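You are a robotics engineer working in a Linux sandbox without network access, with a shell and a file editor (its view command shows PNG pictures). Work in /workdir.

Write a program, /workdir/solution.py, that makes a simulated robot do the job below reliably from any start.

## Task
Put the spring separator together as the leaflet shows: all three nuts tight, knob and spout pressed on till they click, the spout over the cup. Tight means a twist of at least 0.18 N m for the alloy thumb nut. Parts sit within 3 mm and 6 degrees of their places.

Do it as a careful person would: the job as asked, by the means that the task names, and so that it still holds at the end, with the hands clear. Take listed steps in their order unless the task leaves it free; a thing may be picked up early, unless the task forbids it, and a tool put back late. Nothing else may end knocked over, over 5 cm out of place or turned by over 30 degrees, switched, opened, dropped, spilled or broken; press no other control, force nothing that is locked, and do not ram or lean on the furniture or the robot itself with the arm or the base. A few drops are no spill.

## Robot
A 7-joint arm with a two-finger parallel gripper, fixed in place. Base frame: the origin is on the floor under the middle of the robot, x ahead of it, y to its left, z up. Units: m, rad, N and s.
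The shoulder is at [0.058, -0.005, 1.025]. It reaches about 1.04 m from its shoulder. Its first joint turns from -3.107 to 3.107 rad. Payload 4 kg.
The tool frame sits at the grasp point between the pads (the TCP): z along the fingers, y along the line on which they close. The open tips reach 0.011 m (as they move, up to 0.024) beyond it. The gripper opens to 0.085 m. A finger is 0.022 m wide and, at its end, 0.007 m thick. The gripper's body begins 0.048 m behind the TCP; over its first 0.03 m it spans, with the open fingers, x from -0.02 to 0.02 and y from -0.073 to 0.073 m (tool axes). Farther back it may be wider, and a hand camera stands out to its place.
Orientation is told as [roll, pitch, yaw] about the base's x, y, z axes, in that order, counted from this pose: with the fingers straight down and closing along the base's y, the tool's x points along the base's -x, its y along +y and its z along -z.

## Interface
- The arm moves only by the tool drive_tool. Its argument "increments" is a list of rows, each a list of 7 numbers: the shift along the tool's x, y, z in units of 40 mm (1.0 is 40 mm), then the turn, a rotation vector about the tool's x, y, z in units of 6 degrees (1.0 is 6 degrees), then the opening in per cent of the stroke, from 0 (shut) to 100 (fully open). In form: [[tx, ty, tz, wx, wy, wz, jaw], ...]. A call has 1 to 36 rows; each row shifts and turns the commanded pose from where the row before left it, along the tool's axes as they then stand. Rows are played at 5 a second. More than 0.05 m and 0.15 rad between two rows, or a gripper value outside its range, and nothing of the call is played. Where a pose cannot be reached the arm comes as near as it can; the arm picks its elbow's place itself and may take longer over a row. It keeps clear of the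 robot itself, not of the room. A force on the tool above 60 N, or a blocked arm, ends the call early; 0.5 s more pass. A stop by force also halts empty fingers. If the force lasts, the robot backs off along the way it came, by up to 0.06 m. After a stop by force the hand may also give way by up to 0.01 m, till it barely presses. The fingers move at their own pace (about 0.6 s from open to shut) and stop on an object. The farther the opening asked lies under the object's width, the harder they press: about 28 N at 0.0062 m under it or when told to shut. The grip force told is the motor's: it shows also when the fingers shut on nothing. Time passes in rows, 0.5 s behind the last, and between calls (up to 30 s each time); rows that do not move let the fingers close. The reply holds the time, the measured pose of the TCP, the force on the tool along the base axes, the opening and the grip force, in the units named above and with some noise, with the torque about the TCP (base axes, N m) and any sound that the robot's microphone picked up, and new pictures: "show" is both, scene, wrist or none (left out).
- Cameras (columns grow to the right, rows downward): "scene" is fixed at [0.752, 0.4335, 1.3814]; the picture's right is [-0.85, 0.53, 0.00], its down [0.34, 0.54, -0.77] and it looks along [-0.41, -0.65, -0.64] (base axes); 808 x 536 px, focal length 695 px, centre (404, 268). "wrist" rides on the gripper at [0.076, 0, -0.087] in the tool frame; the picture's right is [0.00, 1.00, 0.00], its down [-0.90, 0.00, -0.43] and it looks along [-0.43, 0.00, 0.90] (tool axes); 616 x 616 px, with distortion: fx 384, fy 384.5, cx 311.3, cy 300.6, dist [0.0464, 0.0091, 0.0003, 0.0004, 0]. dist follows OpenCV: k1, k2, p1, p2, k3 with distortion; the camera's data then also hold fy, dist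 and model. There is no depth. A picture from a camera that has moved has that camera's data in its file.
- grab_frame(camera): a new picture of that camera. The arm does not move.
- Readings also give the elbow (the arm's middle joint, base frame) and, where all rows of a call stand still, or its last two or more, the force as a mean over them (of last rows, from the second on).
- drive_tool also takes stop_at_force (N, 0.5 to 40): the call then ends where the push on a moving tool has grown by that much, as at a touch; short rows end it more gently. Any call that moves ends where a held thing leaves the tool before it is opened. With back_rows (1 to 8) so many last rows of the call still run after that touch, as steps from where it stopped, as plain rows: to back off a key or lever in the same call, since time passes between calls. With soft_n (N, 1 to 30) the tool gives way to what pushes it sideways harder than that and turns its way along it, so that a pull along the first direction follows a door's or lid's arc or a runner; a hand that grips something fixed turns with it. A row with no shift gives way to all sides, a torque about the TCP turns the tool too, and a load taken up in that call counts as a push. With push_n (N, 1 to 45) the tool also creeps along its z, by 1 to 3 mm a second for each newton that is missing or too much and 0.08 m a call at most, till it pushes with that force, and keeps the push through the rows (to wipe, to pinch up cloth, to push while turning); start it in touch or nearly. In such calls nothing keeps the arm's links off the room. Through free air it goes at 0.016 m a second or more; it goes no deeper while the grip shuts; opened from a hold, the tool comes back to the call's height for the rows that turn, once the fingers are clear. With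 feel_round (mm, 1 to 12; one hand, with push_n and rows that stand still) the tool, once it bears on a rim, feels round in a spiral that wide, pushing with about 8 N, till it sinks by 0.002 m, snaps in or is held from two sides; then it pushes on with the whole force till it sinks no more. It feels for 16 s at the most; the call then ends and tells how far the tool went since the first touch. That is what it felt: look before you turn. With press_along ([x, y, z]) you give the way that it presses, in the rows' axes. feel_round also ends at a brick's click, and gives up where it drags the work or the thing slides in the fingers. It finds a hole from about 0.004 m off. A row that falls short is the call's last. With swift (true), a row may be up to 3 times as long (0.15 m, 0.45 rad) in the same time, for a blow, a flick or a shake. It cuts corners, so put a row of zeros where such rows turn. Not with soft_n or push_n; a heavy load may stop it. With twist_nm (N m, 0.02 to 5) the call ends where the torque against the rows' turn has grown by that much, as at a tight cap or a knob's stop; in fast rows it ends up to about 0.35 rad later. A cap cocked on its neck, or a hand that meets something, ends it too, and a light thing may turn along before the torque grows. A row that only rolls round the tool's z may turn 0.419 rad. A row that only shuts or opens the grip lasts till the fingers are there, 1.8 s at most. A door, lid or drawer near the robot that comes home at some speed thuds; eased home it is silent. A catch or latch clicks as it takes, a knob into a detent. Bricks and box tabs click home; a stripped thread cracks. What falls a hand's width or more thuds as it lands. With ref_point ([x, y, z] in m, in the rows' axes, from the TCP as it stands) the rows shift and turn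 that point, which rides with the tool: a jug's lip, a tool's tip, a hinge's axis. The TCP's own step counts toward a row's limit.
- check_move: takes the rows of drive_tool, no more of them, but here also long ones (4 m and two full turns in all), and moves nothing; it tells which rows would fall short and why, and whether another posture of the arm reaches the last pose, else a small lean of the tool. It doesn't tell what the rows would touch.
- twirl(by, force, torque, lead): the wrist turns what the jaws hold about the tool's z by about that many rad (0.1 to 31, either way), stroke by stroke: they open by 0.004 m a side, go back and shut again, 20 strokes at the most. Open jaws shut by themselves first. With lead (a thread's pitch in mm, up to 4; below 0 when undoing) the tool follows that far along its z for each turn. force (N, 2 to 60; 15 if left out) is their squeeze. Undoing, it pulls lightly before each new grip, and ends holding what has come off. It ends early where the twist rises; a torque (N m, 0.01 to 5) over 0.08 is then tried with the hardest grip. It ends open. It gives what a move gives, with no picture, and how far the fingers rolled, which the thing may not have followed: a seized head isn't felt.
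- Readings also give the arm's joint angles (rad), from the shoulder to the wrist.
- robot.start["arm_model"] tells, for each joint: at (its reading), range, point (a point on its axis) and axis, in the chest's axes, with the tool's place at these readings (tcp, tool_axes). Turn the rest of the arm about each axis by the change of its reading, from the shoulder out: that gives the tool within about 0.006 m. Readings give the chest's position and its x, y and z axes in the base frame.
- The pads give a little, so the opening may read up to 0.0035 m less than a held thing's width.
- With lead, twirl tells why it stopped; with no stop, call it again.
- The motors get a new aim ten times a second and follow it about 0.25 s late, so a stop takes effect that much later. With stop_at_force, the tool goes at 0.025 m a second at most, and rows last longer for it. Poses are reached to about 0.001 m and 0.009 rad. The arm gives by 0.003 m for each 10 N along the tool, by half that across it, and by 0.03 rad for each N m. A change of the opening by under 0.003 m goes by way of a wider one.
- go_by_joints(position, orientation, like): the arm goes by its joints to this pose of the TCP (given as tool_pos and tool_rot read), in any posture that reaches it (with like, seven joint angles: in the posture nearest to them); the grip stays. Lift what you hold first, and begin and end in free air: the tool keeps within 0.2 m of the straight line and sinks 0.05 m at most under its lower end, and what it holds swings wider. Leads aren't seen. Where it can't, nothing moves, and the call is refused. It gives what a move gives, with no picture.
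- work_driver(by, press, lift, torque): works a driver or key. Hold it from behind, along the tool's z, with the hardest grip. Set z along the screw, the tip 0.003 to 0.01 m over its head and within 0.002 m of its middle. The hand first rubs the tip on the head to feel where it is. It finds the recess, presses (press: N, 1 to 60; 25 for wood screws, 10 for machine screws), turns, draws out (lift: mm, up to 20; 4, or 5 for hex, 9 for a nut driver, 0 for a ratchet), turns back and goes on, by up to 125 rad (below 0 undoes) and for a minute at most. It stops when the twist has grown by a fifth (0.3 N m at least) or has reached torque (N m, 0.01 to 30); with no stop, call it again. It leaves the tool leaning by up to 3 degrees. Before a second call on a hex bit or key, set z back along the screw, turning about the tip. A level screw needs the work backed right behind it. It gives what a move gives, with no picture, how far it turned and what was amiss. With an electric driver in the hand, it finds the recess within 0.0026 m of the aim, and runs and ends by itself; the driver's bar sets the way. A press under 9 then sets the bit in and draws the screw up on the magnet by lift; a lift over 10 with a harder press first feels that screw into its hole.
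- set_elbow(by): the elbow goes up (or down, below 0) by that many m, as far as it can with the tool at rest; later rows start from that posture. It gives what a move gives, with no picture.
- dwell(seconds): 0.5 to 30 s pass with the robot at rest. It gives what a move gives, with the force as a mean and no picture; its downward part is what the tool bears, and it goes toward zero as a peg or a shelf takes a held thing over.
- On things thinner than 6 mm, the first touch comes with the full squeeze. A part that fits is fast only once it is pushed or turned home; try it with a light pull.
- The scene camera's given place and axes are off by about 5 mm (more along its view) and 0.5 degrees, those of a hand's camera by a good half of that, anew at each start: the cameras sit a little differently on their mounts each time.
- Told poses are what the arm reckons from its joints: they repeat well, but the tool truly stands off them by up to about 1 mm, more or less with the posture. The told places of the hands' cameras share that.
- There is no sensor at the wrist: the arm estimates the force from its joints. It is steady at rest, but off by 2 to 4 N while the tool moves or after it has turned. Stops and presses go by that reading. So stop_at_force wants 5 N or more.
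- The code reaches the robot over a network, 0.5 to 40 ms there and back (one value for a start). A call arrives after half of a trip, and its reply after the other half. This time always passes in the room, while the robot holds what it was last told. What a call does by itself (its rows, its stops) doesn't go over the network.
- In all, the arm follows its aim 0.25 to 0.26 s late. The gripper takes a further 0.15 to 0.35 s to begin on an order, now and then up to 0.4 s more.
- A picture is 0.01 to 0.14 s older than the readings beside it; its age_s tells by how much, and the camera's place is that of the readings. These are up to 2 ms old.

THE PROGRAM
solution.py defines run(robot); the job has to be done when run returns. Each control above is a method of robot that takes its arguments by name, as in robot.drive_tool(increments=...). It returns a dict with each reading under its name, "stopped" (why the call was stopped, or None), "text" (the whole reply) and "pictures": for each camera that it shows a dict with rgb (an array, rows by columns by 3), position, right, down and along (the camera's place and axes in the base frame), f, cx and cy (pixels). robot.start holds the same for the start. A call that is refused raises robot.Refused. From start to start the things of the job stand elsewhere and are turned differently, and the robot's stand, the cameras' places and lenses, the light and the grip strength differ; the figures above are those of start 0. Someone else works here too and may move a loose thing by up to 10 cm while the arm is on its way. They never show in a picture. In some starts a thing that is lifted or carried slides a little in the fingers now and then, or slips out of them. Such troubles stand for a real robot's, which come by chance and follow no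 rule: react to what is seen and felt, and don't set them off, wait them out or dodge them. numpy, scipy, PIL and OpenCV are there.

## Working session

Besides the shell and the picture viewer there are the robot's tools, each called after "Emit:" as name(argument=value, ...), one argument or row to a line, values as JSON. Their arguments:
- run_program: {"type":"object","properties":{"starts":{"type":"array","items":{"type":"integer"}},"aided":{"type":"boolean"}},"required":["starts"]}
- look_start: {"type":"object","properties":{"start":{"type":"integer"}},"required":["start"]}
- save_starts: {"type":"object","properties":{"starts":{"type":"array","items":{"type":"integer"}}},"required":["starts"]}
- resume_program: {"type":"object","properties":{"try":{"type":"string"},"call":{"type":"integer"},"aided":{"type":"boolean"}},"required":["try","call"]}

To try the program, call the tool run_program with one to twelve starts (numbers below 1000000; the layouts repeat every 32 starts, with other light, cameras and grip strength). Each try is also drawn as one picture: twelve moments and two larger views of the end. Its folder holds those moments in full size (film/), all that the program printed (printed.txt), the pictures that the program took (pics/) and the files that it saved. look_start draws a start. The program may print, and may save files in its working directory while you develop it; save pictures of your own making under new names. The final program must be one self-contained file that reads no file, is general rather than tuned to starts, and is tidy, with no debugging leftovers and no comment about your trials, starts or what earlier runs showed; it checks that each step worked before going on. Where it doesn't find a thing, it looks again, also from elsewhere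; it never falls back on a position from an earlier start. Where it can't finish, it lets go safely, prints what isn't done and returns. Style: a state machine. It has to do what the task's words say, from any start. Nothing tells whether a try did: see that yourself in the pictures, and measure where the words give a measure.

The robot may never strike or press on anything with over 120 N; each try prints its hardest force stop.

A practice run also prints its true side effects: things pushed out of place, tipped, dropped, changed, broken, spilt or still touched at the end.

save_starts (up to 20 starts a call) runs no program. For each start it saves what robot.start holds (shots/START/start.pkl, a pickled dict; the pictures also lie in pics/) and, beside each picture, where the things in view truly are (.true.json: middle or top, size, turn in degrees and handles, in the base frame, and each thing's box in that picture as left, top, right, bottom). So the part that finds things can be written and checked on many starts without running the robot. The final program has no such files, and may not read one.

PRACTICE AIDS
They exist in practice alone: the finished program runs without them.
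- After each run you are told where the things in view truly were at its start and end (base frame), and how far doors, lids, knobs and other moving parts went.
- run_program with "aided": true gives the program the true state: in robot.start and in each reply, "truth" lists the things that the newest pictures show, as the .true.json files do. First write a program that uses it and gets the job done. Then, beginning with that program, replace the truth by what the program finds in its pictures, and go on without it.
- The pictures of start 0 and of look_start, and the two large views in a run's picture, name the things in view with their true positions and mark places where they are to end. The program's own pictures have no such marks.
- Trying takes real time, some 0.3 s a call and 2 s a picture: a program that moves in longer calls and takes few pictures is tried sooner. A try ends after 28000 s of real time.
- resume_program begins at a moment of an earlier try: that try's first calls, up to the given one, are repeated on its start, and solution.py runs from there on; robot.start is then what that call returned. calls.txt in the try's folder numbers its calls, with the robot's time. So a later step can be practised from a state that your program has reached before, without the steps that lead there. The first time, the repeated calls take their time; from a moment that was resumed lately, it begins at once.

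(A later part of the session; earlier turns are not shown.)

View /workdir/dev/ov0.png

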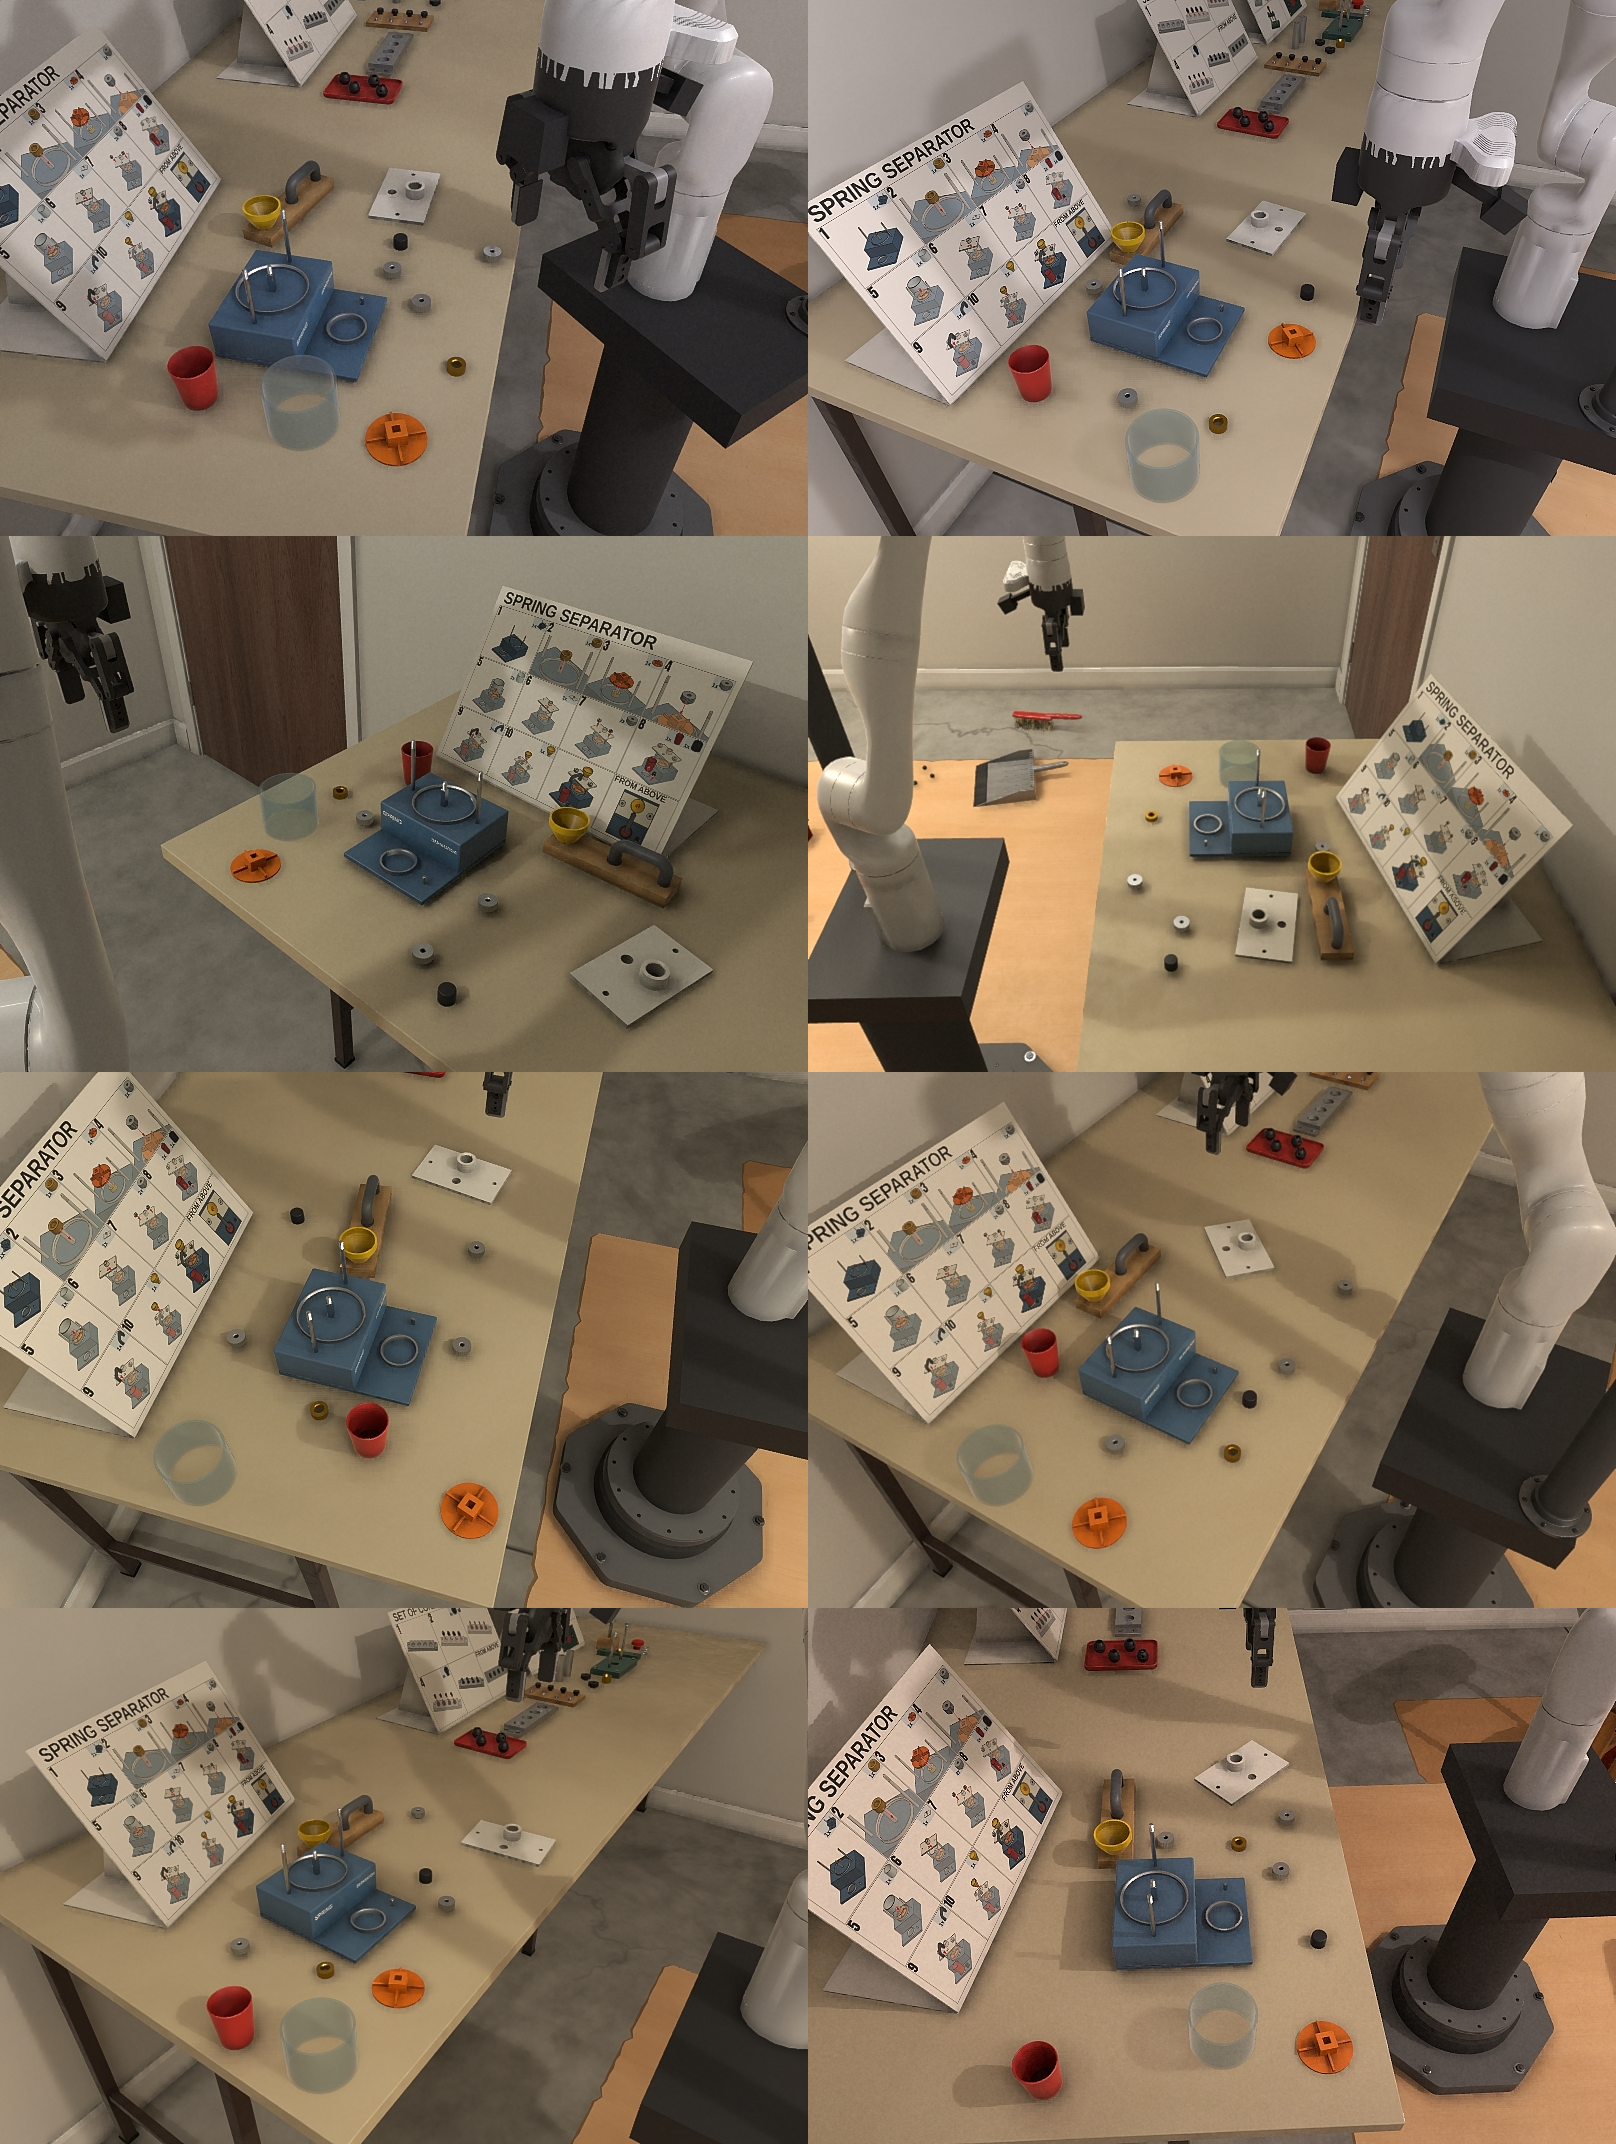

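```bash
cd /workdir; cat > dev/l.py <<'E'
import pickle, json, numpy as np, cv2
def ray(p,u,v):
    return np.array(p['along'])+(u-p['cx'])/p['f']*np.array(p['right'])+(v-p['cy'])/p['f']*np.array(p['down'])
d=pickle.load(open('shots/1/start.pkl','rb')); p=d['pictures']['scene']
for uv in [(142,402),(310,240),(38,362)]:
    r=ray(p,*uv); print(p['position']+r*(0.73-p['position'][2])/r[2])
r=ray(p,142,402); y=(p['position']+r*(0.73-p['position'][2])/r[2])[1]
r=ray(p,0,205); print(p['position']+r*(y-p['position'][1])/r[1])
r=ray(p,215,82); print(p['position']+r*(0.03-p['position'][1])/r[1])
# layouts in the base's frame
for s in range(32):
    t=json.load(open(f'shots/{s}/pics/000_scene.true.json'))['things']+json.load(open(f'shots/{s}/pics/000_wrist.true.json'))['things']
    b=[x for x in t if 'base' in x['name']]
    names=set((x['name'],tuple(x.get('centre',x.get('top',[])))) for x in t)
    print(s,len(names), b[0]['centre'] if b else None, [ (n.split()[-1],c[:2]) for n,c in sorted(names) if 'base' not in n])
E
python3 dev/l.py
```

```text
[0.76290112 0.48207849 0.73      ]
[0.73891269 0.06692879 0.73      ]
[0.95021859 0.48080342 0.73      ]
[0.87305341 0.48207849 1.01438971]
[0.91559905 0.03       0.98310748]
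0 11 None [('nut', (0.224, -0.171)), ('nut', (0.367, -0.217)), ('nut', (0.37, -0.137)), ('knob', (0.322, -0.268)), ('collar', (0.393, -0.021)), ('drum', (0.587, -0.05)), ('spout', (0.39, -0.459)), ('rotor', (0.51, 0.029)), ('cup', (0.677, -0.145)), ('cover', (0.245, -0.378)), ('funnel', (0.484, -0.4))]
1 12 [0.547, 0.24, 0.803] [('nut', (0.535, 0.392)), ('nut', (0.695, 0.211)), ('nut', (0.758, -0.043)), ('knob', (0.378, 0.09)), ('collar', (0.411, 0.381)), ('drum', (0.445, 0.468)), ('spout', (0.685, -0.001)), ('rotor', (0.37, 0.197)), ('cup', (0.659, 0.422)), ('cover', (0.498, -0.066)), ('funnel', (0.685, 0.11))]
2 11 None [('nut', (0.49, 0.056)), ('nut', (0.614, 0.053)), ('nut', (0.636, 0.304)), ('knob', (0.463, -0.005)), ('collar', (0.662, 0.385)), ('drum', (0.558, 0.384)), ('spout', (0.795, -0.064)), ('rotor', (0.459, 0.343)), ('cup', (0.776, 0.324)), ('cover', (0.648, -0.15)), ('funnel', (0.789, 0.047))]
3 11 None [('nut', (0.41, 0.101)), ('nut', (0.491, 0.004)), ('nut', (0.749, 0.179)), ('knob', (0.475, -0.073)), ('collar', (0.432, 0.278)), ('drum', (0.608, 0.402)), ('spout', (0.737, -0.016)), ('rotor', (0.478, 0.407)), ('cup', (0.77, 0.429)), ('cover', (0.634, 0.007)), ('funnel', (0.736, 0.095))]
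4 13 [0.598, 0.24, 0.803] [('nut', (0.459, 0.205)), ('nut', (0.48, 0.021)), ('nut', (0.768, 0.278)), ('knob', (0.774, 0.027)), ('collar', (0.617, 0.353)), ('drum', (0.728, 0.476)), ('holder', (0.656, 0.024)), ('spout', (0.662, -0.016)), ('rotor', (0.396, 0.431)), ('cup', (0.539, 0.379)), ('cover', (0.542, -0.149)), ('funnel', (0.646, 0.094))]
5 13 [0.497, 0.24, 0.803] [('nut', (0.335, -0.093)), ('nut', (0.346, 0.121)), ('nut', (0.493, 0.367)), ('knob', (0.367, 0.204)), ('collar', (0.346, 0.298)), ('drum', (0.601, 0.482)), ('holder', (0.686, 0.077)), ('spout', (0.685, 0.036)), ('rotor', (0.447, 0.471)), ('cup', (0.672, 0.298)), ('cover', (0.547, -0.103)), ('funnel', (0.686, 0.147))]
6 12 [0.647, 0.14, 0.803] [('nut', (0.521, 0.033)), ('nut', (0.708, 0.283)), ('nut', (0.716, -0.178)), ('knob', (0.589, -0.011)), ('collar', (0.581, 0.248)), ('drum', (0.485, 0.364)), ('spout', (0.786, -0.078)), ('rotor', (0.482, 0.216)), ('cup', (0.595, 0.394)), ('cover', (0.529, -0.189)), ('funnel', (0.786, 0.033))]
7 13 [0.647, 0.24, 0.803] [('nut', (0.477, 0.04)), ('nut', (0.499, 0.153)), ('nut', (0.673, 0.082)), ('knob', (0.46, 0.28)), ('collar', (0.558, 0.092)), ('drum', (0.602, 0.418)), ('holder', (0.75, 0.038)), ('spout', (0.751, -0.003)), ('rotor', (0.475, 0.437)), ('cup', (0.818, 0.469)), ('cover', (0.54, -0.081)), ('funnel', (0.75, 0.108))]
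8 13 [0.597, 0.14, 0.803] [('nut', (0.435, 0.107)), ('nut', (0.441, -0.115)), ('nut', (0.646, 0.269)), ('knob', (0.435, 0.006)), ('collar', (0.415, 0.195)), ('drum', (0.624, 0.356)), ('holder', (0.76, -0.029)), ('spout', (0.769, -0.069)), ('rotor', (0.414, 0.274)), ('cup', (0.77, 0.127)), ('cover', (0.569, -0.052)), ('funnel', (0.746, 0.039))]
9 11 None [('nut', (0.4, 0.115)), ('nut', (0.437, 0.194)), ('nut', (0.652, -0.073)), ('knob', (0.46, 0.264)), ('collar', (0.517, 0.429)), ('drum', (0.635, 0.482)), ('spout', (0.738, 0.052)), ('rotor', (0.423, 0.486)), ('cup', (0.535, 0.522)), ('cover', (0.561, 0.089)), ('funnel', (0.721, 0.162))]
10 13 [0.597, 0.24, 0.803] [('nut', (0.467, 0.168)), ('nut', (0.487, -0.026)), ('nut', (0.744, 0.151)), ('knob', (0.535, 0.107)), ('collar', (0.472, 0.24)), ('drum', (0.604, 0.43)), ('holder', (0.743, 0.01)), ('spout', (0.742, -0.031)), ('rotor', (0.438, 0.387)), ('cup', (0.76, 0.275)), ('cover', (0.609, -0.032)), ('funnel', (0.744, 0.08))]
11 12 [0.547, 0.29, 0.803] [('nut', (0.458, -0.03)), ('nut', (0.463, 0.543)), ('nut', (0.653, 0.411)), ('knob', (0.405, -0.019)), ('collar', (0.384, 0.157)), ('drum', (0.564, 0.513)), ('spout', (0.661, 0.047)), ('rotor', (0.364, 0.502)), ('cup', (0.675, 0.476)), ('cover', (0.514, 0.107)), ('funnel', (0.679, 0.157))]
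12 11 None [('nut', (0.379, 0.227)), ('nut', (0.408, 0.292)), ('nut', (0.682, 0.257)), ('knob', (0.593, -0.034)), ('collar', (0.561, 0.351)), ('drum', (0.679, 0.442)), ('spout', (0.721, 0.083)), ('rotor', (0.464, 0.444)), ('cup', (0.685, 0.319)), ('cover', (0.466, 0.052)), ('funnel', (0.726, 0.194))]
13 12 None [('nut', (0.533, 0.109)), ('nut', (0.565, 0.397)), ('nut', (0.601, 0.086)), ('knob', (0.461, 0.121)), ('collar', (0.46, 0.005)), ('drum', (0.7, 0.42)), ('spout', (0.704, 0.081)), ('rotor', (0.386, 0.308)), ('tray', (0.665, -0.455)), ('cup', (0.408, 0.445)), ('cover', (0.5, -0.135)), ('funnel', (0.715, 0.192))]
14 12 [0.597, 0.14, 0.803] [('nut', (0.459, -0.091)), ('nut', (0.494, -0.223)), ('nut', (0.511, -0.005)), ('knob', (0.467, 0.098)), ('collar', (0.433, 0.156)), ('drum', (0.717, 0.354)), ('spout', (0.768, -0.095)), ('rotor', (0.523, 0.307)), ('cup', (0.753, 0.189)), ('cover', (0.621, -0.092)), ('funnel', (0.762, 0.015))]
15 13 [0.647, 0.19, 0.803] [('nut', (0.455, 0.376)), ('nut', (0.494, 0.044)), ('nut', (0.693, -0.177)), ('knob', (0.635, -0.153)), ('collar', (0.481, 0.226)), ('drum', (0.747, 0.341)), ('holder', (0.775, -0.067)), ('spout', (0.774, -0.108)), ('rotor', (0.575, 0.418)), ('cup', (0.83, 0.164)), ('cover', (0.611, 0.01)), ('funnel', (0.776, 0.003))]
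16 14 [0.497, 0.09, 0.803] [('nut', (0.31, 0.302)), ('nut', (0.456, -0.021)), ('nut', (0.601, 0.222)), ('knob', (0.282, -0.127)), ('collar', (0.583, 0.32)), ('drum', (0.449, 0.239)), ('holder', (0.529, -0.131)), ('spout', (0.524, -0.171)), ('rotor', (0.321, 0.078)), ('cup', (0.644, 0.057)), ('leaflet', (0.842, 0.043)), ('cover', (0.374, -0.213)), ('funnel', (0.537, -0.061))]
17 12 [0.497, 0.09, 0.803] [('nut', (0.293, 0.046)), ('nut', (0.306, -0.109)), ('nut', (0.35, 0.096)), ('knob', (0.326, -0.056)), ('collar', (0.575, 0.218)), ('drum', (0.539, 0.315)), ('spout', (0.622, -0.201)), ('rotor', (0.334, 0.266)), ('cup', (0.455, -0.056)), ('cover', (0.444, -0.253)), ('funnel', (0.621, -0.09))]
18 11 None [('nut', (0.528, 0.047)), ('nut', (0.611, 0.418)), ('nut', (0.8, 0.081)), ('knob', (0.5, 0.132)), ('collar', (0.452, 0.104)), ('drum', (0.485, 0.507)), ('spout', (0.852, 0.209)), ('rotor', (0.389, 0.412)), ('cup', (0.361, 0.293)), ('cover', (0.675, 0.125)), ('funnel', (0.743, 0.232))]
19 13 [0.547, 0.14, 0.803] [('nut', (0.376, 0.202)), ('nut', (0.457, -0.132)), ('nut', (0.54, -0.237)), ('knob', (0.409, -0.111)), ('collar', (0.36, 0.069)), ('drum', (0.535, 0.334)), ('holder', (0.702, -0.059)), ('spout', (0.696, -0.099)), ('rotor', (0.406, 0.383)), ('cup', (0.663, 0.277)), ('cover', (0.559, -0.109)), ('funnel', (0.711, 0.011))]
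20 12 [0.597, 0.29, 0.803] [('nut', (0.435, -0.021)), ('nut', (0.473, 0.195)), ('nut', (0.509, 0.104)), ('knob', (0.542, 0.019)), ('collar', (0.408, 0.193)), ('drum', (0.597, 0.473)), ('spout', (0.743, 0.051)), ('rotor', (0.426, 0.33)), ('cup', (0.502, 0.453)), ('cover', (0.623, 0.086)), ('funnel', (0.729, 0.161))]
21 11 None [('nut', (0.416, 0.236)), ('nut', (0.501, -0.005)), ('nut', (0.642, -0.097)), ('knob', (0.586, 0.039)), ('collar', (0.625, 0.408)), ('drum', (0.435, 0.147)), ('spout', (0.732, -0.013)), ('rotor', (0.442, 0.408)), ('cup', (0.738, 0.21)), ('cover', (0.508, -0.117)), ('funnel', (0.731, 0.098))]
22 12 [0.597, 0.24, 0.803] [('nut', (0.426, 0.242)), ('nut', (0.435, 0.155)), ('nut', (0.629, 0.017)), ('knob', (0.426, 0.289)), ('collar', (0.773, 0.404)), ('drum', (0.414, 0.421)), ('spout', (0.73, 0.004)), ('rotor', (0.556, 0.435)), ('cup', (0.743, 0.216)), ('cover', (0.493, -0.002)), ('funnel', (0.715, 0.114))]
23 12 [0.647, 0.09, 0.803] [('nut', (0.477, 0.038)), ('nut', (0.502, -0.055)), ('nut', (0.767, -0.019)), ('knob', (0.687, -0.24)), ('collar', (0.536, 0.2)), ('drum', (0.585, 0.298)), ('spout', (0.761, -0.199)), ('rotor', (0.46, 0.323)), ('cup', (0.76, 0.235)), ('cover', (0.64, -0.093)), ('funnel', (0.759, -0.088))]
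24 13 [0.547, 0.14, 0.803] [('nut', (0.359, -0.007)), ('nut', (0.381, 0.068)), ('nut', (0.572, 0.297)), ('knob', (0.582, -0.217)), ('collar', (0.499, -0.015)), ('drum', (0.361, 0.257)), ('holder', (0.63, -0.078)), ('spout', (0.652, -0.112)), ('rotor', (0.608, 0.38)), ('cup', (0.702, 0.333)), ('cover', (0.421, -0.203)), ('funnel', (0.591, -0.019))]
25 12 [0.598, 0.29, 0.803] [('nut', (0.449, 0.36)), ('nut', (0.454, -0.038)), ('nut', (0.512, 0.099)), ('knob', (0.613, -0.056)), ('collar', (0.5, 0.169)), ('drum', (0.552, 0.495)), ('spout', (0.742, 0.01)), ('rotor', (0.427, 0.25)), ('cup', (0.76, 0.21)), ('cover', (0.623, 0.059)), ('funnel', (0.742, 0.121))]
26 14 [0.521, -0.182, 0.803] [('nut', (0.254, -0.41)), ('nut', (0.443, 0.031)), ('nut', (0.458, -0.275)), ('knob', (0.342, -0.485)), ('collar', (0.302, -0.15)), ('drum', (0.66, -0.074)), ('holder', (0.541, -0.381)), ('spout', (0.515, -0.412)), ('rotor', (0.568, -0.001)), ('cup', (0.761, -0.139)), ('leaflet', (0.758, -0.406)), ('cover', (0.319, -0.272)), ('funnel', (0.585, -0.326))]
27 13 [0.547, 0.24, 0.803] [('nut', (0.418, 0.235)), ('nut', (0.553, -0.1)), ('nut', (0.694, 0.236)), ('knob', (0.366, 0.28)), ('collar', (0.396, 0.352)), ('drum', (0.58, 0.385)), ('holder', (0.692, 0.014)), ('spout', (0.697, -0.027)), ('rotor', (0.393, 0.45)), ('cup', (0.681, 0.384)), ('cover', (0.565, 0.045)), ('funnel', (0.683, 0.083))]
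28 12 [0.598, 0.14, 0.803] [('nut', (0.448, -0.037)), ('nut', (0.463, 0.157)), ('nut', (0.604, -0.227)), ('knob', (0.413, 0.045)), ('collar', (0.736, 0.395)), ('drum', (0.621, 0.287)), ('spout', (0.736, -0.098)), ('rotor', (0.497, 0.386)), ('cup', (0.747, 0.268)), ('cover', (0.592, -0.058)), ('funnel', (0.738, 0.013))]
29 12 [0.43, 0.345, 0.803] [('nut', (0.384, 0.131)), ('nut', (0.489, 0.232)), ('nut', (0.506, 0.157)), ('knob', (0.56, 0.052)), ('collar', (0.467, 0.499)), ('drum', (0.291, 0.525)), ('spout', (0.713, 0.28)), ('rotor', (0.195, 0.355)), ('cup', (0.345, 0.445)), ('cover', (0.284, 0.225)), ('funnel', (0.636, 0.36))]
30 11 None [('nut', (0.474, 0.068)), ('nut', (0.481, 0.172)), ('nut', (0.541, -0.178)), ('knob', (0.662, -0.17)), ('collar', (0.546, 0.291)), ('drum', (0.685, 0.292)), ('spout', (0.829, -0.058)), ('rotor', (0.48, 0.371)), ('cup', (0.821, 0.253)), ('cover', (0.605, -0.042)), ('funnel', (0.792, 0.047))]
31 12 None [('nut', (0.36, 0.265)), ('nut', (0.446, 0.475)), ('nut', (0.628, 0.402)), ('knob', (0.39, 0.109)), ('collar', (0.455, 0.414)), ('drum', (0.531, 0.498)), ('holder', (0.576, 0.031)), ('spout', (0.576, -0.01)), ('rotor', (0.354, 0.448)), ('cup', (0.638, 0.51)), ('cover', (0.413, -0.031)), ('funnel', (0.576, 0.101))]
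```

```bash
cd /workdir; cat > dev/lib0.py <<'E'
import numpy as np, pickle, cv2, json
from scipy.spatial.transform import Rotation as Rot
R0=np.diag([-1.,1,-1])
def rot_of(rpy): return Rot.from_euler('xyz',rpy).as_matrix()@R0
def rpy_of(R): return Rot.from_matrix(R@R0).as_euler('xyz')
CAM=np.array([0.076,0,-0.087]); CAMDIR=np.array([-0.43,0,0.903])
class Arm:
    def __init__(s,robot):
        s.r=robot; s.last=robot.start; s.jaw=min(100,s.last['gripper_width']/0.085*100); s.log=[]
    @property
    def p(s): return np.array(s.last['tool_pos'])
    @property
    def R(s): return rot_of(s.last['tool_rot'])
    def rows(s,p,R,jaw,step=0.045,turn=0.14,p0=None,Ra=None):
        p0=s.p if p0 is None else p0; Ra=s.R if Ra is None else Ra
        w=Rot.from_matrix(Ra.T@R).as_rotvec(); d=np.array(p)-p0
        n=int(max(1,np.ceil(np.linalg.norm(d)/step),np.ceil(np.linalg.norm(w)/turn)))
        out=[]; dR=Rot.from_rotvec(w/n).as_matrix()
        for i in range(n):
            out.append([*map(float,Ra.T@d/n/0.04),*map(float,np.degrees(w/n)/6),float(jaw)]); Ra=Ra@dR
        return out
    def drive(s,rows,**k):
        s.last=s.r.drive_tool(increments=rows,**k); return s.last
    def go(s,p,R=None,jaw=None,step=0.045,**k):
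        if R is None: R=s.R
        if jaw is not None: s.jaw=jaw
        rows=s.rows(p,R,s.jaw,step)
        for i in range(0,len(rows),36):
            s.drive(rows[i:i+36],**k)
            if s.last['stopped']: print('STOP',s.last['stopped']); break
        print('go',np.round(p,4),'err mm',np.round((s.p-p)*1000,1),'rot',np.round(Rot.from_matrix(s.R@R.T).as_rotvec(),4),'F',s.last['force'],'w',s.last['gripper_width'],'t',s.last['time_s'])
        return s.last
    def snap(s,name,cam='wrist'):
        r=s.r.grab_frame(camera=cam)
        d=dict(r['pictures'][cam]); d['tool_pos']=r.get('tool_pos',s.last['tool_pos']); d['tool_rot']=r.get('tool_rot',s.last['tool_rot']); d['truth']=r.get('truth'); d['width']=s.last['gripper_width']
        pickle.dump(d,open(name+'.pkl','wb')); cv2.imwrite(name+'.png',d['rgb'][:,:,::-1])
        return r
    def view(s,target,dist,rpy):
        R=rot_of(rpy); cam=np.array(target)-R@CAMDIR*dist
        s.go(cam-R@CAM,R)
E
cat dev/lib0.py > solution.py; cat >> solution.py <<'E'
def run(robot):
    a=Arm(robot)
    print(robot.start.get('truth'))
    a.go([0.5,0.27,1.05])
    print(a.last['text']); print({k:v for k,v in a.last.items() if k not in('text','pictures')})
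    k=0
    for z,x in ((0.925,0.845),(0.85,0.81),(0.785,0.78)):
        for y in (0.37,0.17):
            a.view([x,y,z+0.02],0.18,[0,-0.45,0]); r=a.snap(f'leaf{k}'); k+=1
    print(r['text']); print({k:v for k,v in r.items() if k not in('text','pictures')})
    a.go([0.6,0.24,1.0],rot_of([0,0,0]))
    a.view([0.55,0.24,0.78],0.3,[0,0.44,0]); a.snap('base_top')
    a.view([0.585,0.24,0.80],0.18,[0,0,0]); a.snap('base_0')
    a.go(a.p+[0,0,0.1])
    a.view([0.585,0.24,0.80],0.17,[0,-0.5,0]); a.snap('base_1')
    a.go(a.p+[0,0,0.1])
    a.view([0.49,0.22,0.74],0.17,[0,0,0]); a.snap('base_2')
    for n,p in (('collar',[0.411,0.381,0.735]),('rotor',[0.37,0.197,0.74]),('knob',[0.378,0.09,0.74]),('cover',[0.498,-0.066,0.75]),('spout',[0.685,0,0.79]),('funnel',[0.685,0.11,0.79]),('nut',[0.535,0.392,0.74]),('cup',[0.659,0.422,0.79]),('drum',[0.445,0.468,0.79])):
        a.go([*a.p[:2],0.93],rot_of([0,0,0])); a.go([*p[:2],0.93]); a.snap(n+'_far'); a.go([p[0]+0.01,p[1],p[2]+0.04]); a.snap(n)
    a.go([*a.p[:2],0.95])
E
```

```text
(no output)
```

Emit:
run_program(
  starts=[1],
  aided=true,
)

```text
start 1: the program ran to its end; ended at 72 s after 70 calls; force stops 0; side effects: none; picture: runs/004_start1/film.png
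truly, at the start (base frame, m): brass collar middle [0.411, 0.381, 0.735], turned -31.0 degrees; orange rotor middle [0.37, 0.197, 0.74], turned 43.0 degrees; clear drum middle [0.445, 0.468, 0.762], turned 177.0 degrees; white drum cover middle [0.498, -0.066, 0.742], turned -97.0 degrees; yellow inlet funnel middle [0.685, 0.11, 0.761], turned 90.0 degrees; red catch cup middle [0.659, 0.422, 0.761], turned 132.0 degrees; alloy thumb nut middle [0.535, 0.392, 0.737], turned 6.0 degrees; alloy thumb nut middle [0.695, 0.211, 0.737], turned -55.0 degrees; alloy thumb nut middle [0.758, -0.043, 0.737], turned -79.0 degrees; grey outlet spout middle [0.685, -0.001, 0.765], turned 0.0 degrees; black speed knob middle [0.378, 0.09, 0.739], turned 109.0 degrees; blue separator base middle [0.547, 0.24, 0.803], turned -90.0 degrees
truly, at the end (base frame, m): brass collar middle [0.411, 0.381, 0.735], turned -31.0 degrees; orange rotor middle [0.37, 0.197, 0.74], turned 43.0 degrees; clear drum middle [0.445, 0.463, 0.762], turned 178.0 degrees; white drum cover middle [0.498, -0.066, 0.742], turned -97.0 degrees; red catch cup middle [0.659, 0.422, 0.761], turned 132.0 degrees; alloy thumb nut middle [0.535, 0.392, 0.737], turned 6.0 degrees; alloy thumb nut middle [0.695, 0.211, 0.737], turned -55.0 degrees; black speed knob middle [0.378, 0.09, 0.739], turned 109.0 degrees; blue separator base middle [0.547, 0.24, 0.803], turned -90.0 degrees; spring separator leaflet middle [0.836, 0.276, 0.863], turned -92.0 degrees
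4] rot [-0.001  0.001 -0.001] F [-1.6, -0.2, 0.6] w 0.0852 t 35.2
go [0.3806 0.1976 0.93  ] err mm [-1.4 -0.5  0.6] rot [ 0.002 -0.011  0.004] F [0.1, 0.1, -0.6] w 0.0852 t 36.6
go [0.378 0.09  0.93 ] err mm [ 0.1  0.2 -0.5] rot [ 0.003  0.004 -0.001] F [-0.3, 0.8, -1.9] w 0.0852 t 37.7
go [0.388 0.09  0.78 ] err mm [-0.5 -0.4  0.7] rot [-0.003  0.003 -0.001] F [-1.5, -0.2, -0.2] w 0.0852 t 39.1
go [0.3875 0.0896 0.93  ] err mm [ 0.4  0.  -0.3] rot [ 0.    -0.002  0.003] F [0.2, 0.3, -1.8] w 0.0852 t 40.7
go [ 0.498 -0.066  0.93 ] err mm [-0.9 -1.1 -1.2] rot [-0.     0.005 -0.002] F [-2.0, -0.5, -1.3] w 0.0852 t 42.4
go [ 0.508 -0.066  0.79 ] err mm [0.3 0.4 0.4] rot [-0.    -0.     0.002] F [-1.4, 1.1, -0.5] w 0.0852 t 43.8
go [ 0.5083 -0.0656  0.93  ] err mm [ 0.2 -0.7 -0.6] rot [-0.004 -0.002 -0.005] F [-0.7, 0.2, -0.5] w 0.0852 t 45.9
go [0.685 0.    0.93 ] err mm [-0.7 -0.1  1.4] rot [ 0.001 -0.001 -0.002] F [-0.9, 0.7, -1.2] w 0.0852 t 48.2
go [0.695 0.    0.83 ] err mm [-0.3 -0.  -0.4] rot [0.    0.001 0.002] F [-1.3, -0.1, -0.4] w 0.0852 t 49.5
go [ 0.6947 -0.      0.93  ] err mm [ 0.5  0.3 -0.2] rot [0.002 0.004 0.002] F [-1.3, 0.2, 0.5] w 0.0852 t 51.5
go [0.685 0.11  0.93 ] err mm [0.3 0.3 0.4] rot [-0.004 -0.    -0.002] F [-0.2, 0.6, -1.5] w 0.0852 t 52.6
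go [0.695 0.11  0.83 ] err mm [ 0.2  0.8 -0. ] rot [0.004 0.    0.002] F [-0.7, 0.8, -0.1] w 0.0852 t 53.8
go [0.6952 0.1108 0.93  ] err mm [-0.6  0.3 -0.1] rot [ 0.004 -0.001  0.002] F [-0.4, -0.1, -0.2] w 0.0852 t 55.0
go [0.535 0.392 0.93 ] err mm [ 2.1 -0.5 -0.7] rot [-0.002 -0.003 -0.004] F [-1.7, 0.9, -0.6] w 0.0852 t 57.8
go [0.545 0.392 0.78 ] err mm [-1.   1.1 -0.9] rot [-0.002  0.     0.002] F [0.9, 0.8, 0.3] w 0.0852 t 60.0
go [0.544  0.3931 0.93  ] err mm [-0.7 -0.3  0.6] rot [ 0.002 -0.004  0.   ] F [-1.2, 0.3, -0.9] w 0.0852 t 61.4
go [0.659 0.422 0.93 ] err mm [-29.4  -8.3  -1. ] rot [ 0.     0.    -0.002] F [-0.6, -1.1, -1.0] w 0.0852 t 63.4
go [0.669 0.422 0.83 ] err mm [-23.8  -5.3  54.3] rot [ 0.003 -0.004  0.   ] F [-0.1, 1.4, -0.2] w 0.0852 t 64.7
go [0.6452 0.4167 0.93  ] err mm [ -1.4  -1.3 -34.6] rot [ 0.007 -0.013 -0.002] F [-0.8, 0.9, 0.1] w 0.0852 t 65.7
go [0.445 0.468 0.93 ] err mm [ 1.2 -1.  -0.3] rot [ 0.002 -0.001  0.   ] F [-1.3, 0.9, -0.9] w 0.0852 t 68.6
go [0.455 0.468 0.83 ] err mm [-1.6  0.8  1.6] rot [0. 0. 0.] F [-1.0, 0.3, 0.2] w 0.0852 t 70.5
go [0.4534 0.4688 0.95  ] err mm [0.5 0.7 0.2] rot [ 0.002 -0.     0.002] F [-0.8, -0.2, -0.7] w 0.0852 t 71.8
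```

```bash
cd /workdir; ls runs/004_start1 runs/004_start1/pics | head -80; head -c 6000 runs/004_start1/printed.txt | tail -c 4800; head -5 runs/004_start1/calls.txt | cut -c1-400
```

```text
runs/004_start1:
base_0.pkl
base_0.png
base_1.pkl
base_1.png
base_2.pkl
base_2.png
base_top.pkl
base_top.png
calls.txt
collar.pkl
collar.png
collar_far.pkl
collar_far.png
cover.pkl
cover.png
cover_far.pkl
cover_far.png
cup.pkl
cup.png
cup_far.pkl
cup_far.png
drum.pkl
drum.png
drum_far.pkl
drum_far.png
film
film.png
funnel.pkl
funnel.png
funnel_far.pkl
funnel_far.png
knob.pkl
knob.png
knob_far.pkl
knob_far.png
leaf0.pkl
leaf0.png
leaf1.pkl
leaf1.png
leaf2.pkl
leaf2.png
leaf3.pkl
leaf3.png
leaf4.pkl
leaf4.png
leaf5.pkl
leaf5.png
nut.pkl
nut.png
nut_far.pkl
nut_far.png
pics
printed.txt
rotor.pkl
rotor.png
rotor_far.pkl
rotor_far.png
solution.py
spout.pkl
spout.png
spout_far.pkl
spout_far.png

runs/004_start1/pics:
000_scene.json
000_scene.png
000_wrist.json
000_wrist.png
003_wrist.json
003_wrist.png
006_wrist.json
006_wrist.png
008_wrist.json
008_wrist.png
010_wrist.json
010_wrist.png
012_wrist.json
012_wrist.png
015_wrist.json
, -0.043, 0.737], 'size': [0.026, 0.026, 0.015], 'yaw': -79.0, 'tilt': 0, 'foot_top_z': [0.73, 0.745]}, {'name': 'grey outlet spout', 'centre': [0.685, -0.001, 0.765], 'size': [0.021, 0.097, 0.057], 'yaw': 0.0, 'tilt': 0, 'foot_top_z': [0.736, 0.793]}, {'name': 'black speed knob', 'centre': [0.378, 0.09, 0.739], 'size': [0.022, 0.022, 0.018], 'yaw': 109.0, 'tilt': 0, 'foot_top_z': [0.73, 0.748]}, {'name': 'blue separator base', 'centre': [0.547, 0.24, 0.803], 'size': [0.15, 0.185, 0.146], 'yaw': -90.0, 'tilt': 0, 'foot_top_z': [0.73, 0.876]}]
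go [0.5  0.27 1.05] err mm [0.4 0.1 0. ] rot [0.    0.003 0.   ] F [-2.1, 0.3, -2.0] w 0.0852 t 1.9
time_s: 1.9
tool_pos: [0.5004, 0.2701, 1.05]
tool_rot: [0.0, 0.003, 0.0]
force: [-2.1, 0.3, -2.0]
moment: [-0.03, -0.39, 0.02]
gripper_width: 0.0852
finger_force: 0.0
joint angles: [0.604, 0.506, 0.103, 1.169, -0.052, 1.47, 2.634]
elbow: [0.232, 0.1119, 1.392]
joints allow a turn about the tool's z of: [6.283, -0.524]
chest position: [-0.0001, -0.0002, 1.025]
chest axes: [[1.0, 0.0, 0.0], [0.0, 1.0, 0.0], [0.0, 0.0, 1.0]]
{'stopped': None, 'time_s': 1.9, 'tool_pos': [0.5004, 0.2701, 1.05], 'tool_rot': [0.0, 0.003, 0.0], 'force': [-2.1, 0.3, -2.0], 'moment': [-0.03, -0.39, 0.02], 'gripper_width': 0.0852, 'finger_force': 0.0, 'joint angles': [0.604, 0.506, 0.103, 1.169, -0.052, 1.47, 2.634], 'elbow': [0.232, 0.1119, 1.392], "joints allow a turn about the tool's z of": [6.283, -0.524], 'chest position': [-0.0001, -0.0002, 1.025], 'chest axes': [[1.0, 0.0, 0.0], [0.0, 1.0, 0.0], [0.0, 0.0, 1.0]], 'truth': [{'name': 'brass collar', 'centre': [0.411, 0.381, 0.735], 'size': [0.024, 0.024, 0.01], 'yaw': -31.0, 'tilt': 0, 'foot_top_z': [0.73, 0.74]}, {'name': 'orange rotor', 'centre': [0.37, 0.197, 0.74], 'size': [0.07, 0.07, 0.02], 'yaw': 43.0, 'tilt': 0, 'foot_top_z': [0.73, 0.75]}, {'name': 'clear drum', 'centre': [0.445, 0.468, 0.762], 'size': [0.084, 0.084, 0.065], 'yaw': 177.0, 'tilt': 0, 'foot_top_z': [0.73, 0.795]}, {'name': 'white drum cover', 'centre': [0.498, -0.066, 0.742], 'size': [0.146, 0.09, 0.024], 'yaw': -97.0, 'tilt': 0, 'foot_top_z': [0.73, 0.754]}, {'name': 'yellow inlet funnel', 'centre': [0.685, 0.11, 0.761], 'size': [0.056, 0.056, 0.05], 'yaw': 90.0, 'tilt': 0, 'foot_top_z': [0.736, 0.786]}, {'name': 'red catch cup', 'centre': [0.659, 0.422, 0.761], 'size':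 [0.052, 0.051, 0.062], 'yaw': 132.0, 'tilt': 0, 'foot_top_z': [0.73, 0.792]}, {'name': 'alloy thumb nut', 'centre': [0.535, 0.392, 0.737], 'size': [0.026, 0.026, 0.015], 'yaw': 6.0, 'tilt': 0, 'foot_top_z': [0.73, 0.745]}, {'name': 'alloy thumb nut', 'centre': [0.695, 0.211, 0.737], 'size': [0.026, 0.026, 0.015], 'yaw': -55.0, 'tilt': 0, 'foot_top_z': [0.73, 0.745]}, {'name': 'alloy thumb nut', 'centre': [0.758, -0.043, 0.737], 'size': [0.026, 0.026, 0.015], 'yaw': -79.0, 'tilt': 0, 'foot_top_z': [0.73, 0.745]}, {'name': 'grey outlet spout', 'centre': [0.685, -0.001, 0.765], 'size': [0.021, 0.097, 0.057], 'yaw': 0.0, 'tilt': 0, 'foot_top_z': [0.736, 0.793]}, {'name': 'black speed knob', 'centre': [0.378, 0.09, 0.739], 'size': [0.022, 0.022, 0.018], 'yaw': 109.0, 'tilt': 0, 'foot_top_z': [0.73, 0.748]}, {'name': 'blue separator base', 'centre': [0.547, 0.24, 0.803], 'size': [0.15, 0.185, 0.146], 'yaw': -90.0, 'tilt': 0, 'foot_top_z': [0.73, 0.876]}, {'name': 'spring separator leaflet', 'centre': [0.836, 0.276, 0.863], 'size': [0.42, 0.193, 0.265], 'yaw': -92.0, 'tilt': 0, 'foot_top_z': [0.73, 0.995]}, {'name': 'funnel and spout holder', 'centre': [0.685, 0.04, 0.739], 'size': [0.184, 0.052, 0.019], 'yaw': -90.0, 'tilt': 0, 'foot_top_z': [0.73, 0.748]}]}
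go [0.8109 0.37   1.0124] err mm [-56.7 -18.5   6.4] rot [-0.0018  0.073  -0.0008] F [0.4, 0.8, -0.2] w 0.0852 t 4.8
go [0.8109 0.17   1.0124] err mm [ 0.3 -1.   0.5] rot [ 0.0027  0.001  -0.0007] F [0.5, 0.5, -2.3] w 0.0852 t 6.9
go [0.7759 0.37   0.9374] err mm [-0.3  0.4 -0.5] rot [ 0.     0.    -0.002] F [0.5, -2.2, -1.3] w 0.0852 t 8.4
go [0.7759 0.17   0.9374] err mm [ 0.3 -0.6  0.2] rot [ 0.0036  0.002  -0.0003] F [1.0, -0.2, -1.0] w 0.0852 t 10.1
go [0.7459 0.37   0.8724] err mm [ 0.1  0.2 -1.1] rot [-0.0045 -0.002   0.0008] F [1.4, 0.5, -1.3] w 0.0852 t 11.7
go [0.7459 0.17   0.8724] err mm [-0.4  1.6  0.1] rot [-0.0018 -0.      0.0041] F [1.1, 0.3, -1.5] w 0.0852 t 14.1
taken
{'stopped': None, 'taken': '', 'truth': [{'name': 'brass collar', 'centre': [0.411, 0.381, 0.735], 'size': [0.024, 0.024, 0.01], 'yaw': -31.0, 'tilt': 0, 'foot_top_z': [0.73, 0.74]}, {'name': 'orange rotor', 'centre': [0.37, 0.197, 0.74], 'size': [0.07, 0.07, 0.02], 'yaw': 43.0, 'tilt': 0, 'foot_top_z': [0.73, 0.75]}, {'name': 'clear drum', 'centre': [0.445, 0.468, 0.762], 'size': [0.084, 0.084, 0.065], 'yaw': 177.0, 'tilt': 0, 'foot_top_z': [0.73, 0.795]}, {'name': 'white drum1 1.9 s drive_tool
2 4.8 s drive_tool
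3 4.8 s grab_frame
4 6.9 s drive_tool
5 6.9 s grab_frame
```

```bash
cd /workdir; cat > dev/mont.py <<'E'
import sys, cv2, numpy as np
# usage: mont.py out cols scale [crop x0,y0,x1,y1|-] files...
out,cols,scale,crop=sys.argv[1],int(sys.argv[2]),float(sys.argv[3]),sys.argv[4]
ims=[]
for f in sys.argv[5:]:
    c=crop
    if '@' in f: f,c=f.split('@')
    im=cv2.imread(f)
    if c!='-':
        x0,y0,x1,y1=map(int,c.split(',')); im=im[y0:y1,x0:x1]
    im=cv2.resize(im,None,fx=scale,fy=scale,interpolation=cv2.INTER_CUBIC if scale>1 else cv2.INTER_AREA)
    if ims: im=cv2.resize(im,ims[0].shape[1::-1],interpolation=cv2.INTER_CUBIC)
    cv2.putText(im,f.replace('runs/','').replace('pics/','').replace('.png','')[-34:],(3,12),0,0.4,(0,255,255),1)
    ims.append(im)
while len(ims)%cols: ims.append(np.zeros_like(ims[0]))
cv2.imwrite(out,np.vstack([np.hstack(ims[i:i+cols]) for i in range(0,len(ims),cols)]))
E
cd runs/004_start1; python3 ../../dev/mont.py /workdir/dev/a.png 2 1.5 0,0,616,480 leaf3.png leaf2.png leaf5.png leaf4.png; python3 -c "
import cv2; cv2.imwrite('/workdir/dev/a.png',cv2.imread('/workdir/dev/a.png')[::-1,::-1])"
```

```text
(no output)
```

View /workdir/dev/a.png

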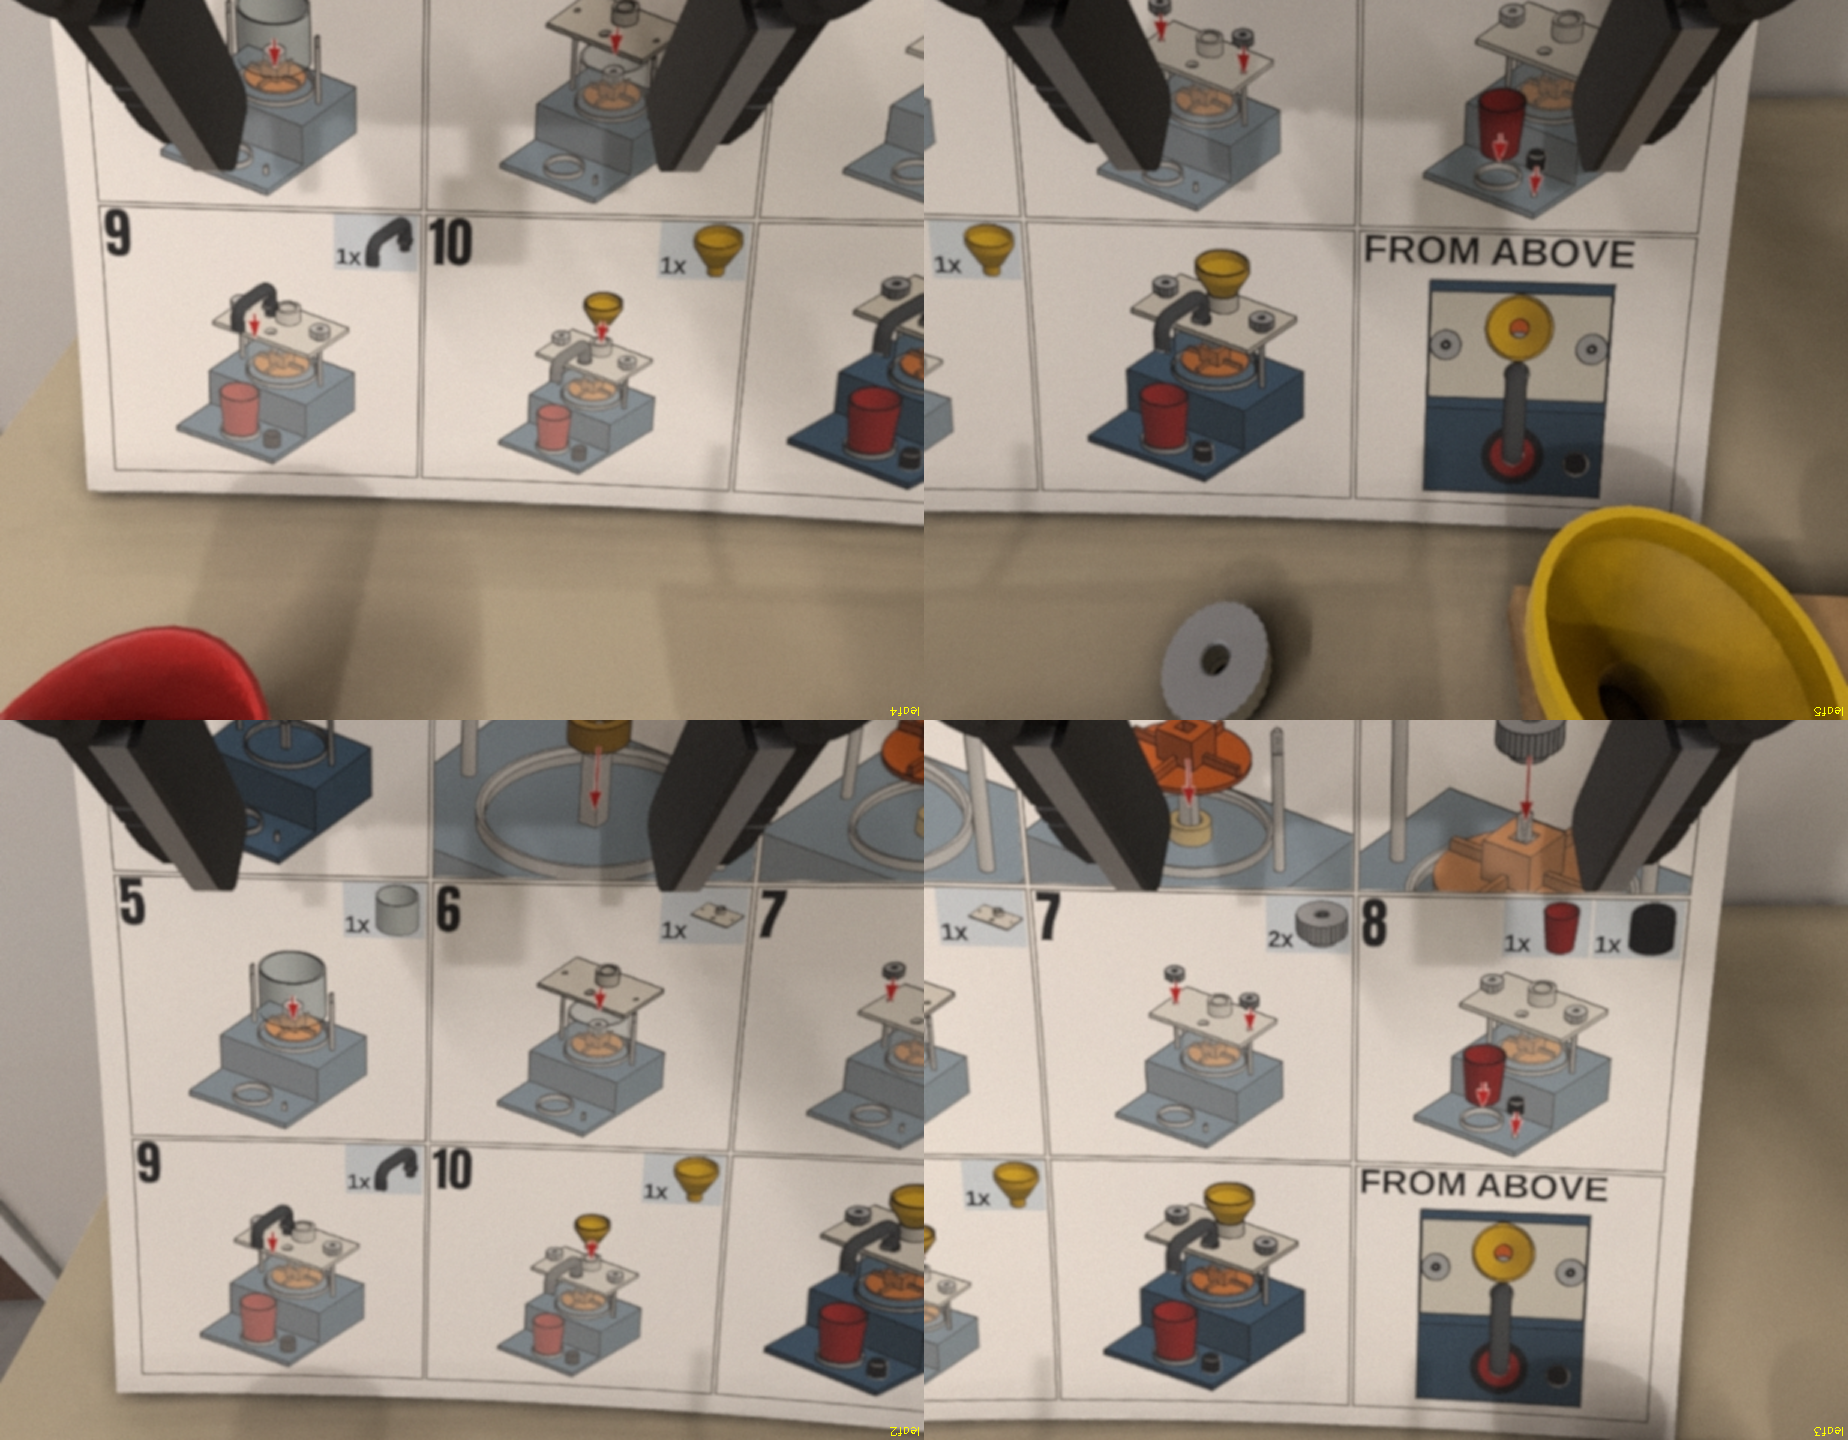

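```bash
cd /workdir/runs/004_start1; python3 ../../dev/mont.py /workdir/dev/a.png 2 1.4 0,100,616,480 leaf1.png leaf0.png base_top.png base_0.png base_1.png base_2.png; python3 -c "
import cv2; cv2.imwrite('/workdir/dev/a.png',cv2.imread('/workdir/dev/a.png')[::-1,::-1])"; python3 ../../dev/mont.py /workdir/dev/b.png 3 1 0,0,616,480 collar.png rotor.png knob.png cover.png spout.png funnel.png nut.png cup.png drum.png
```

```text
(no output)
```

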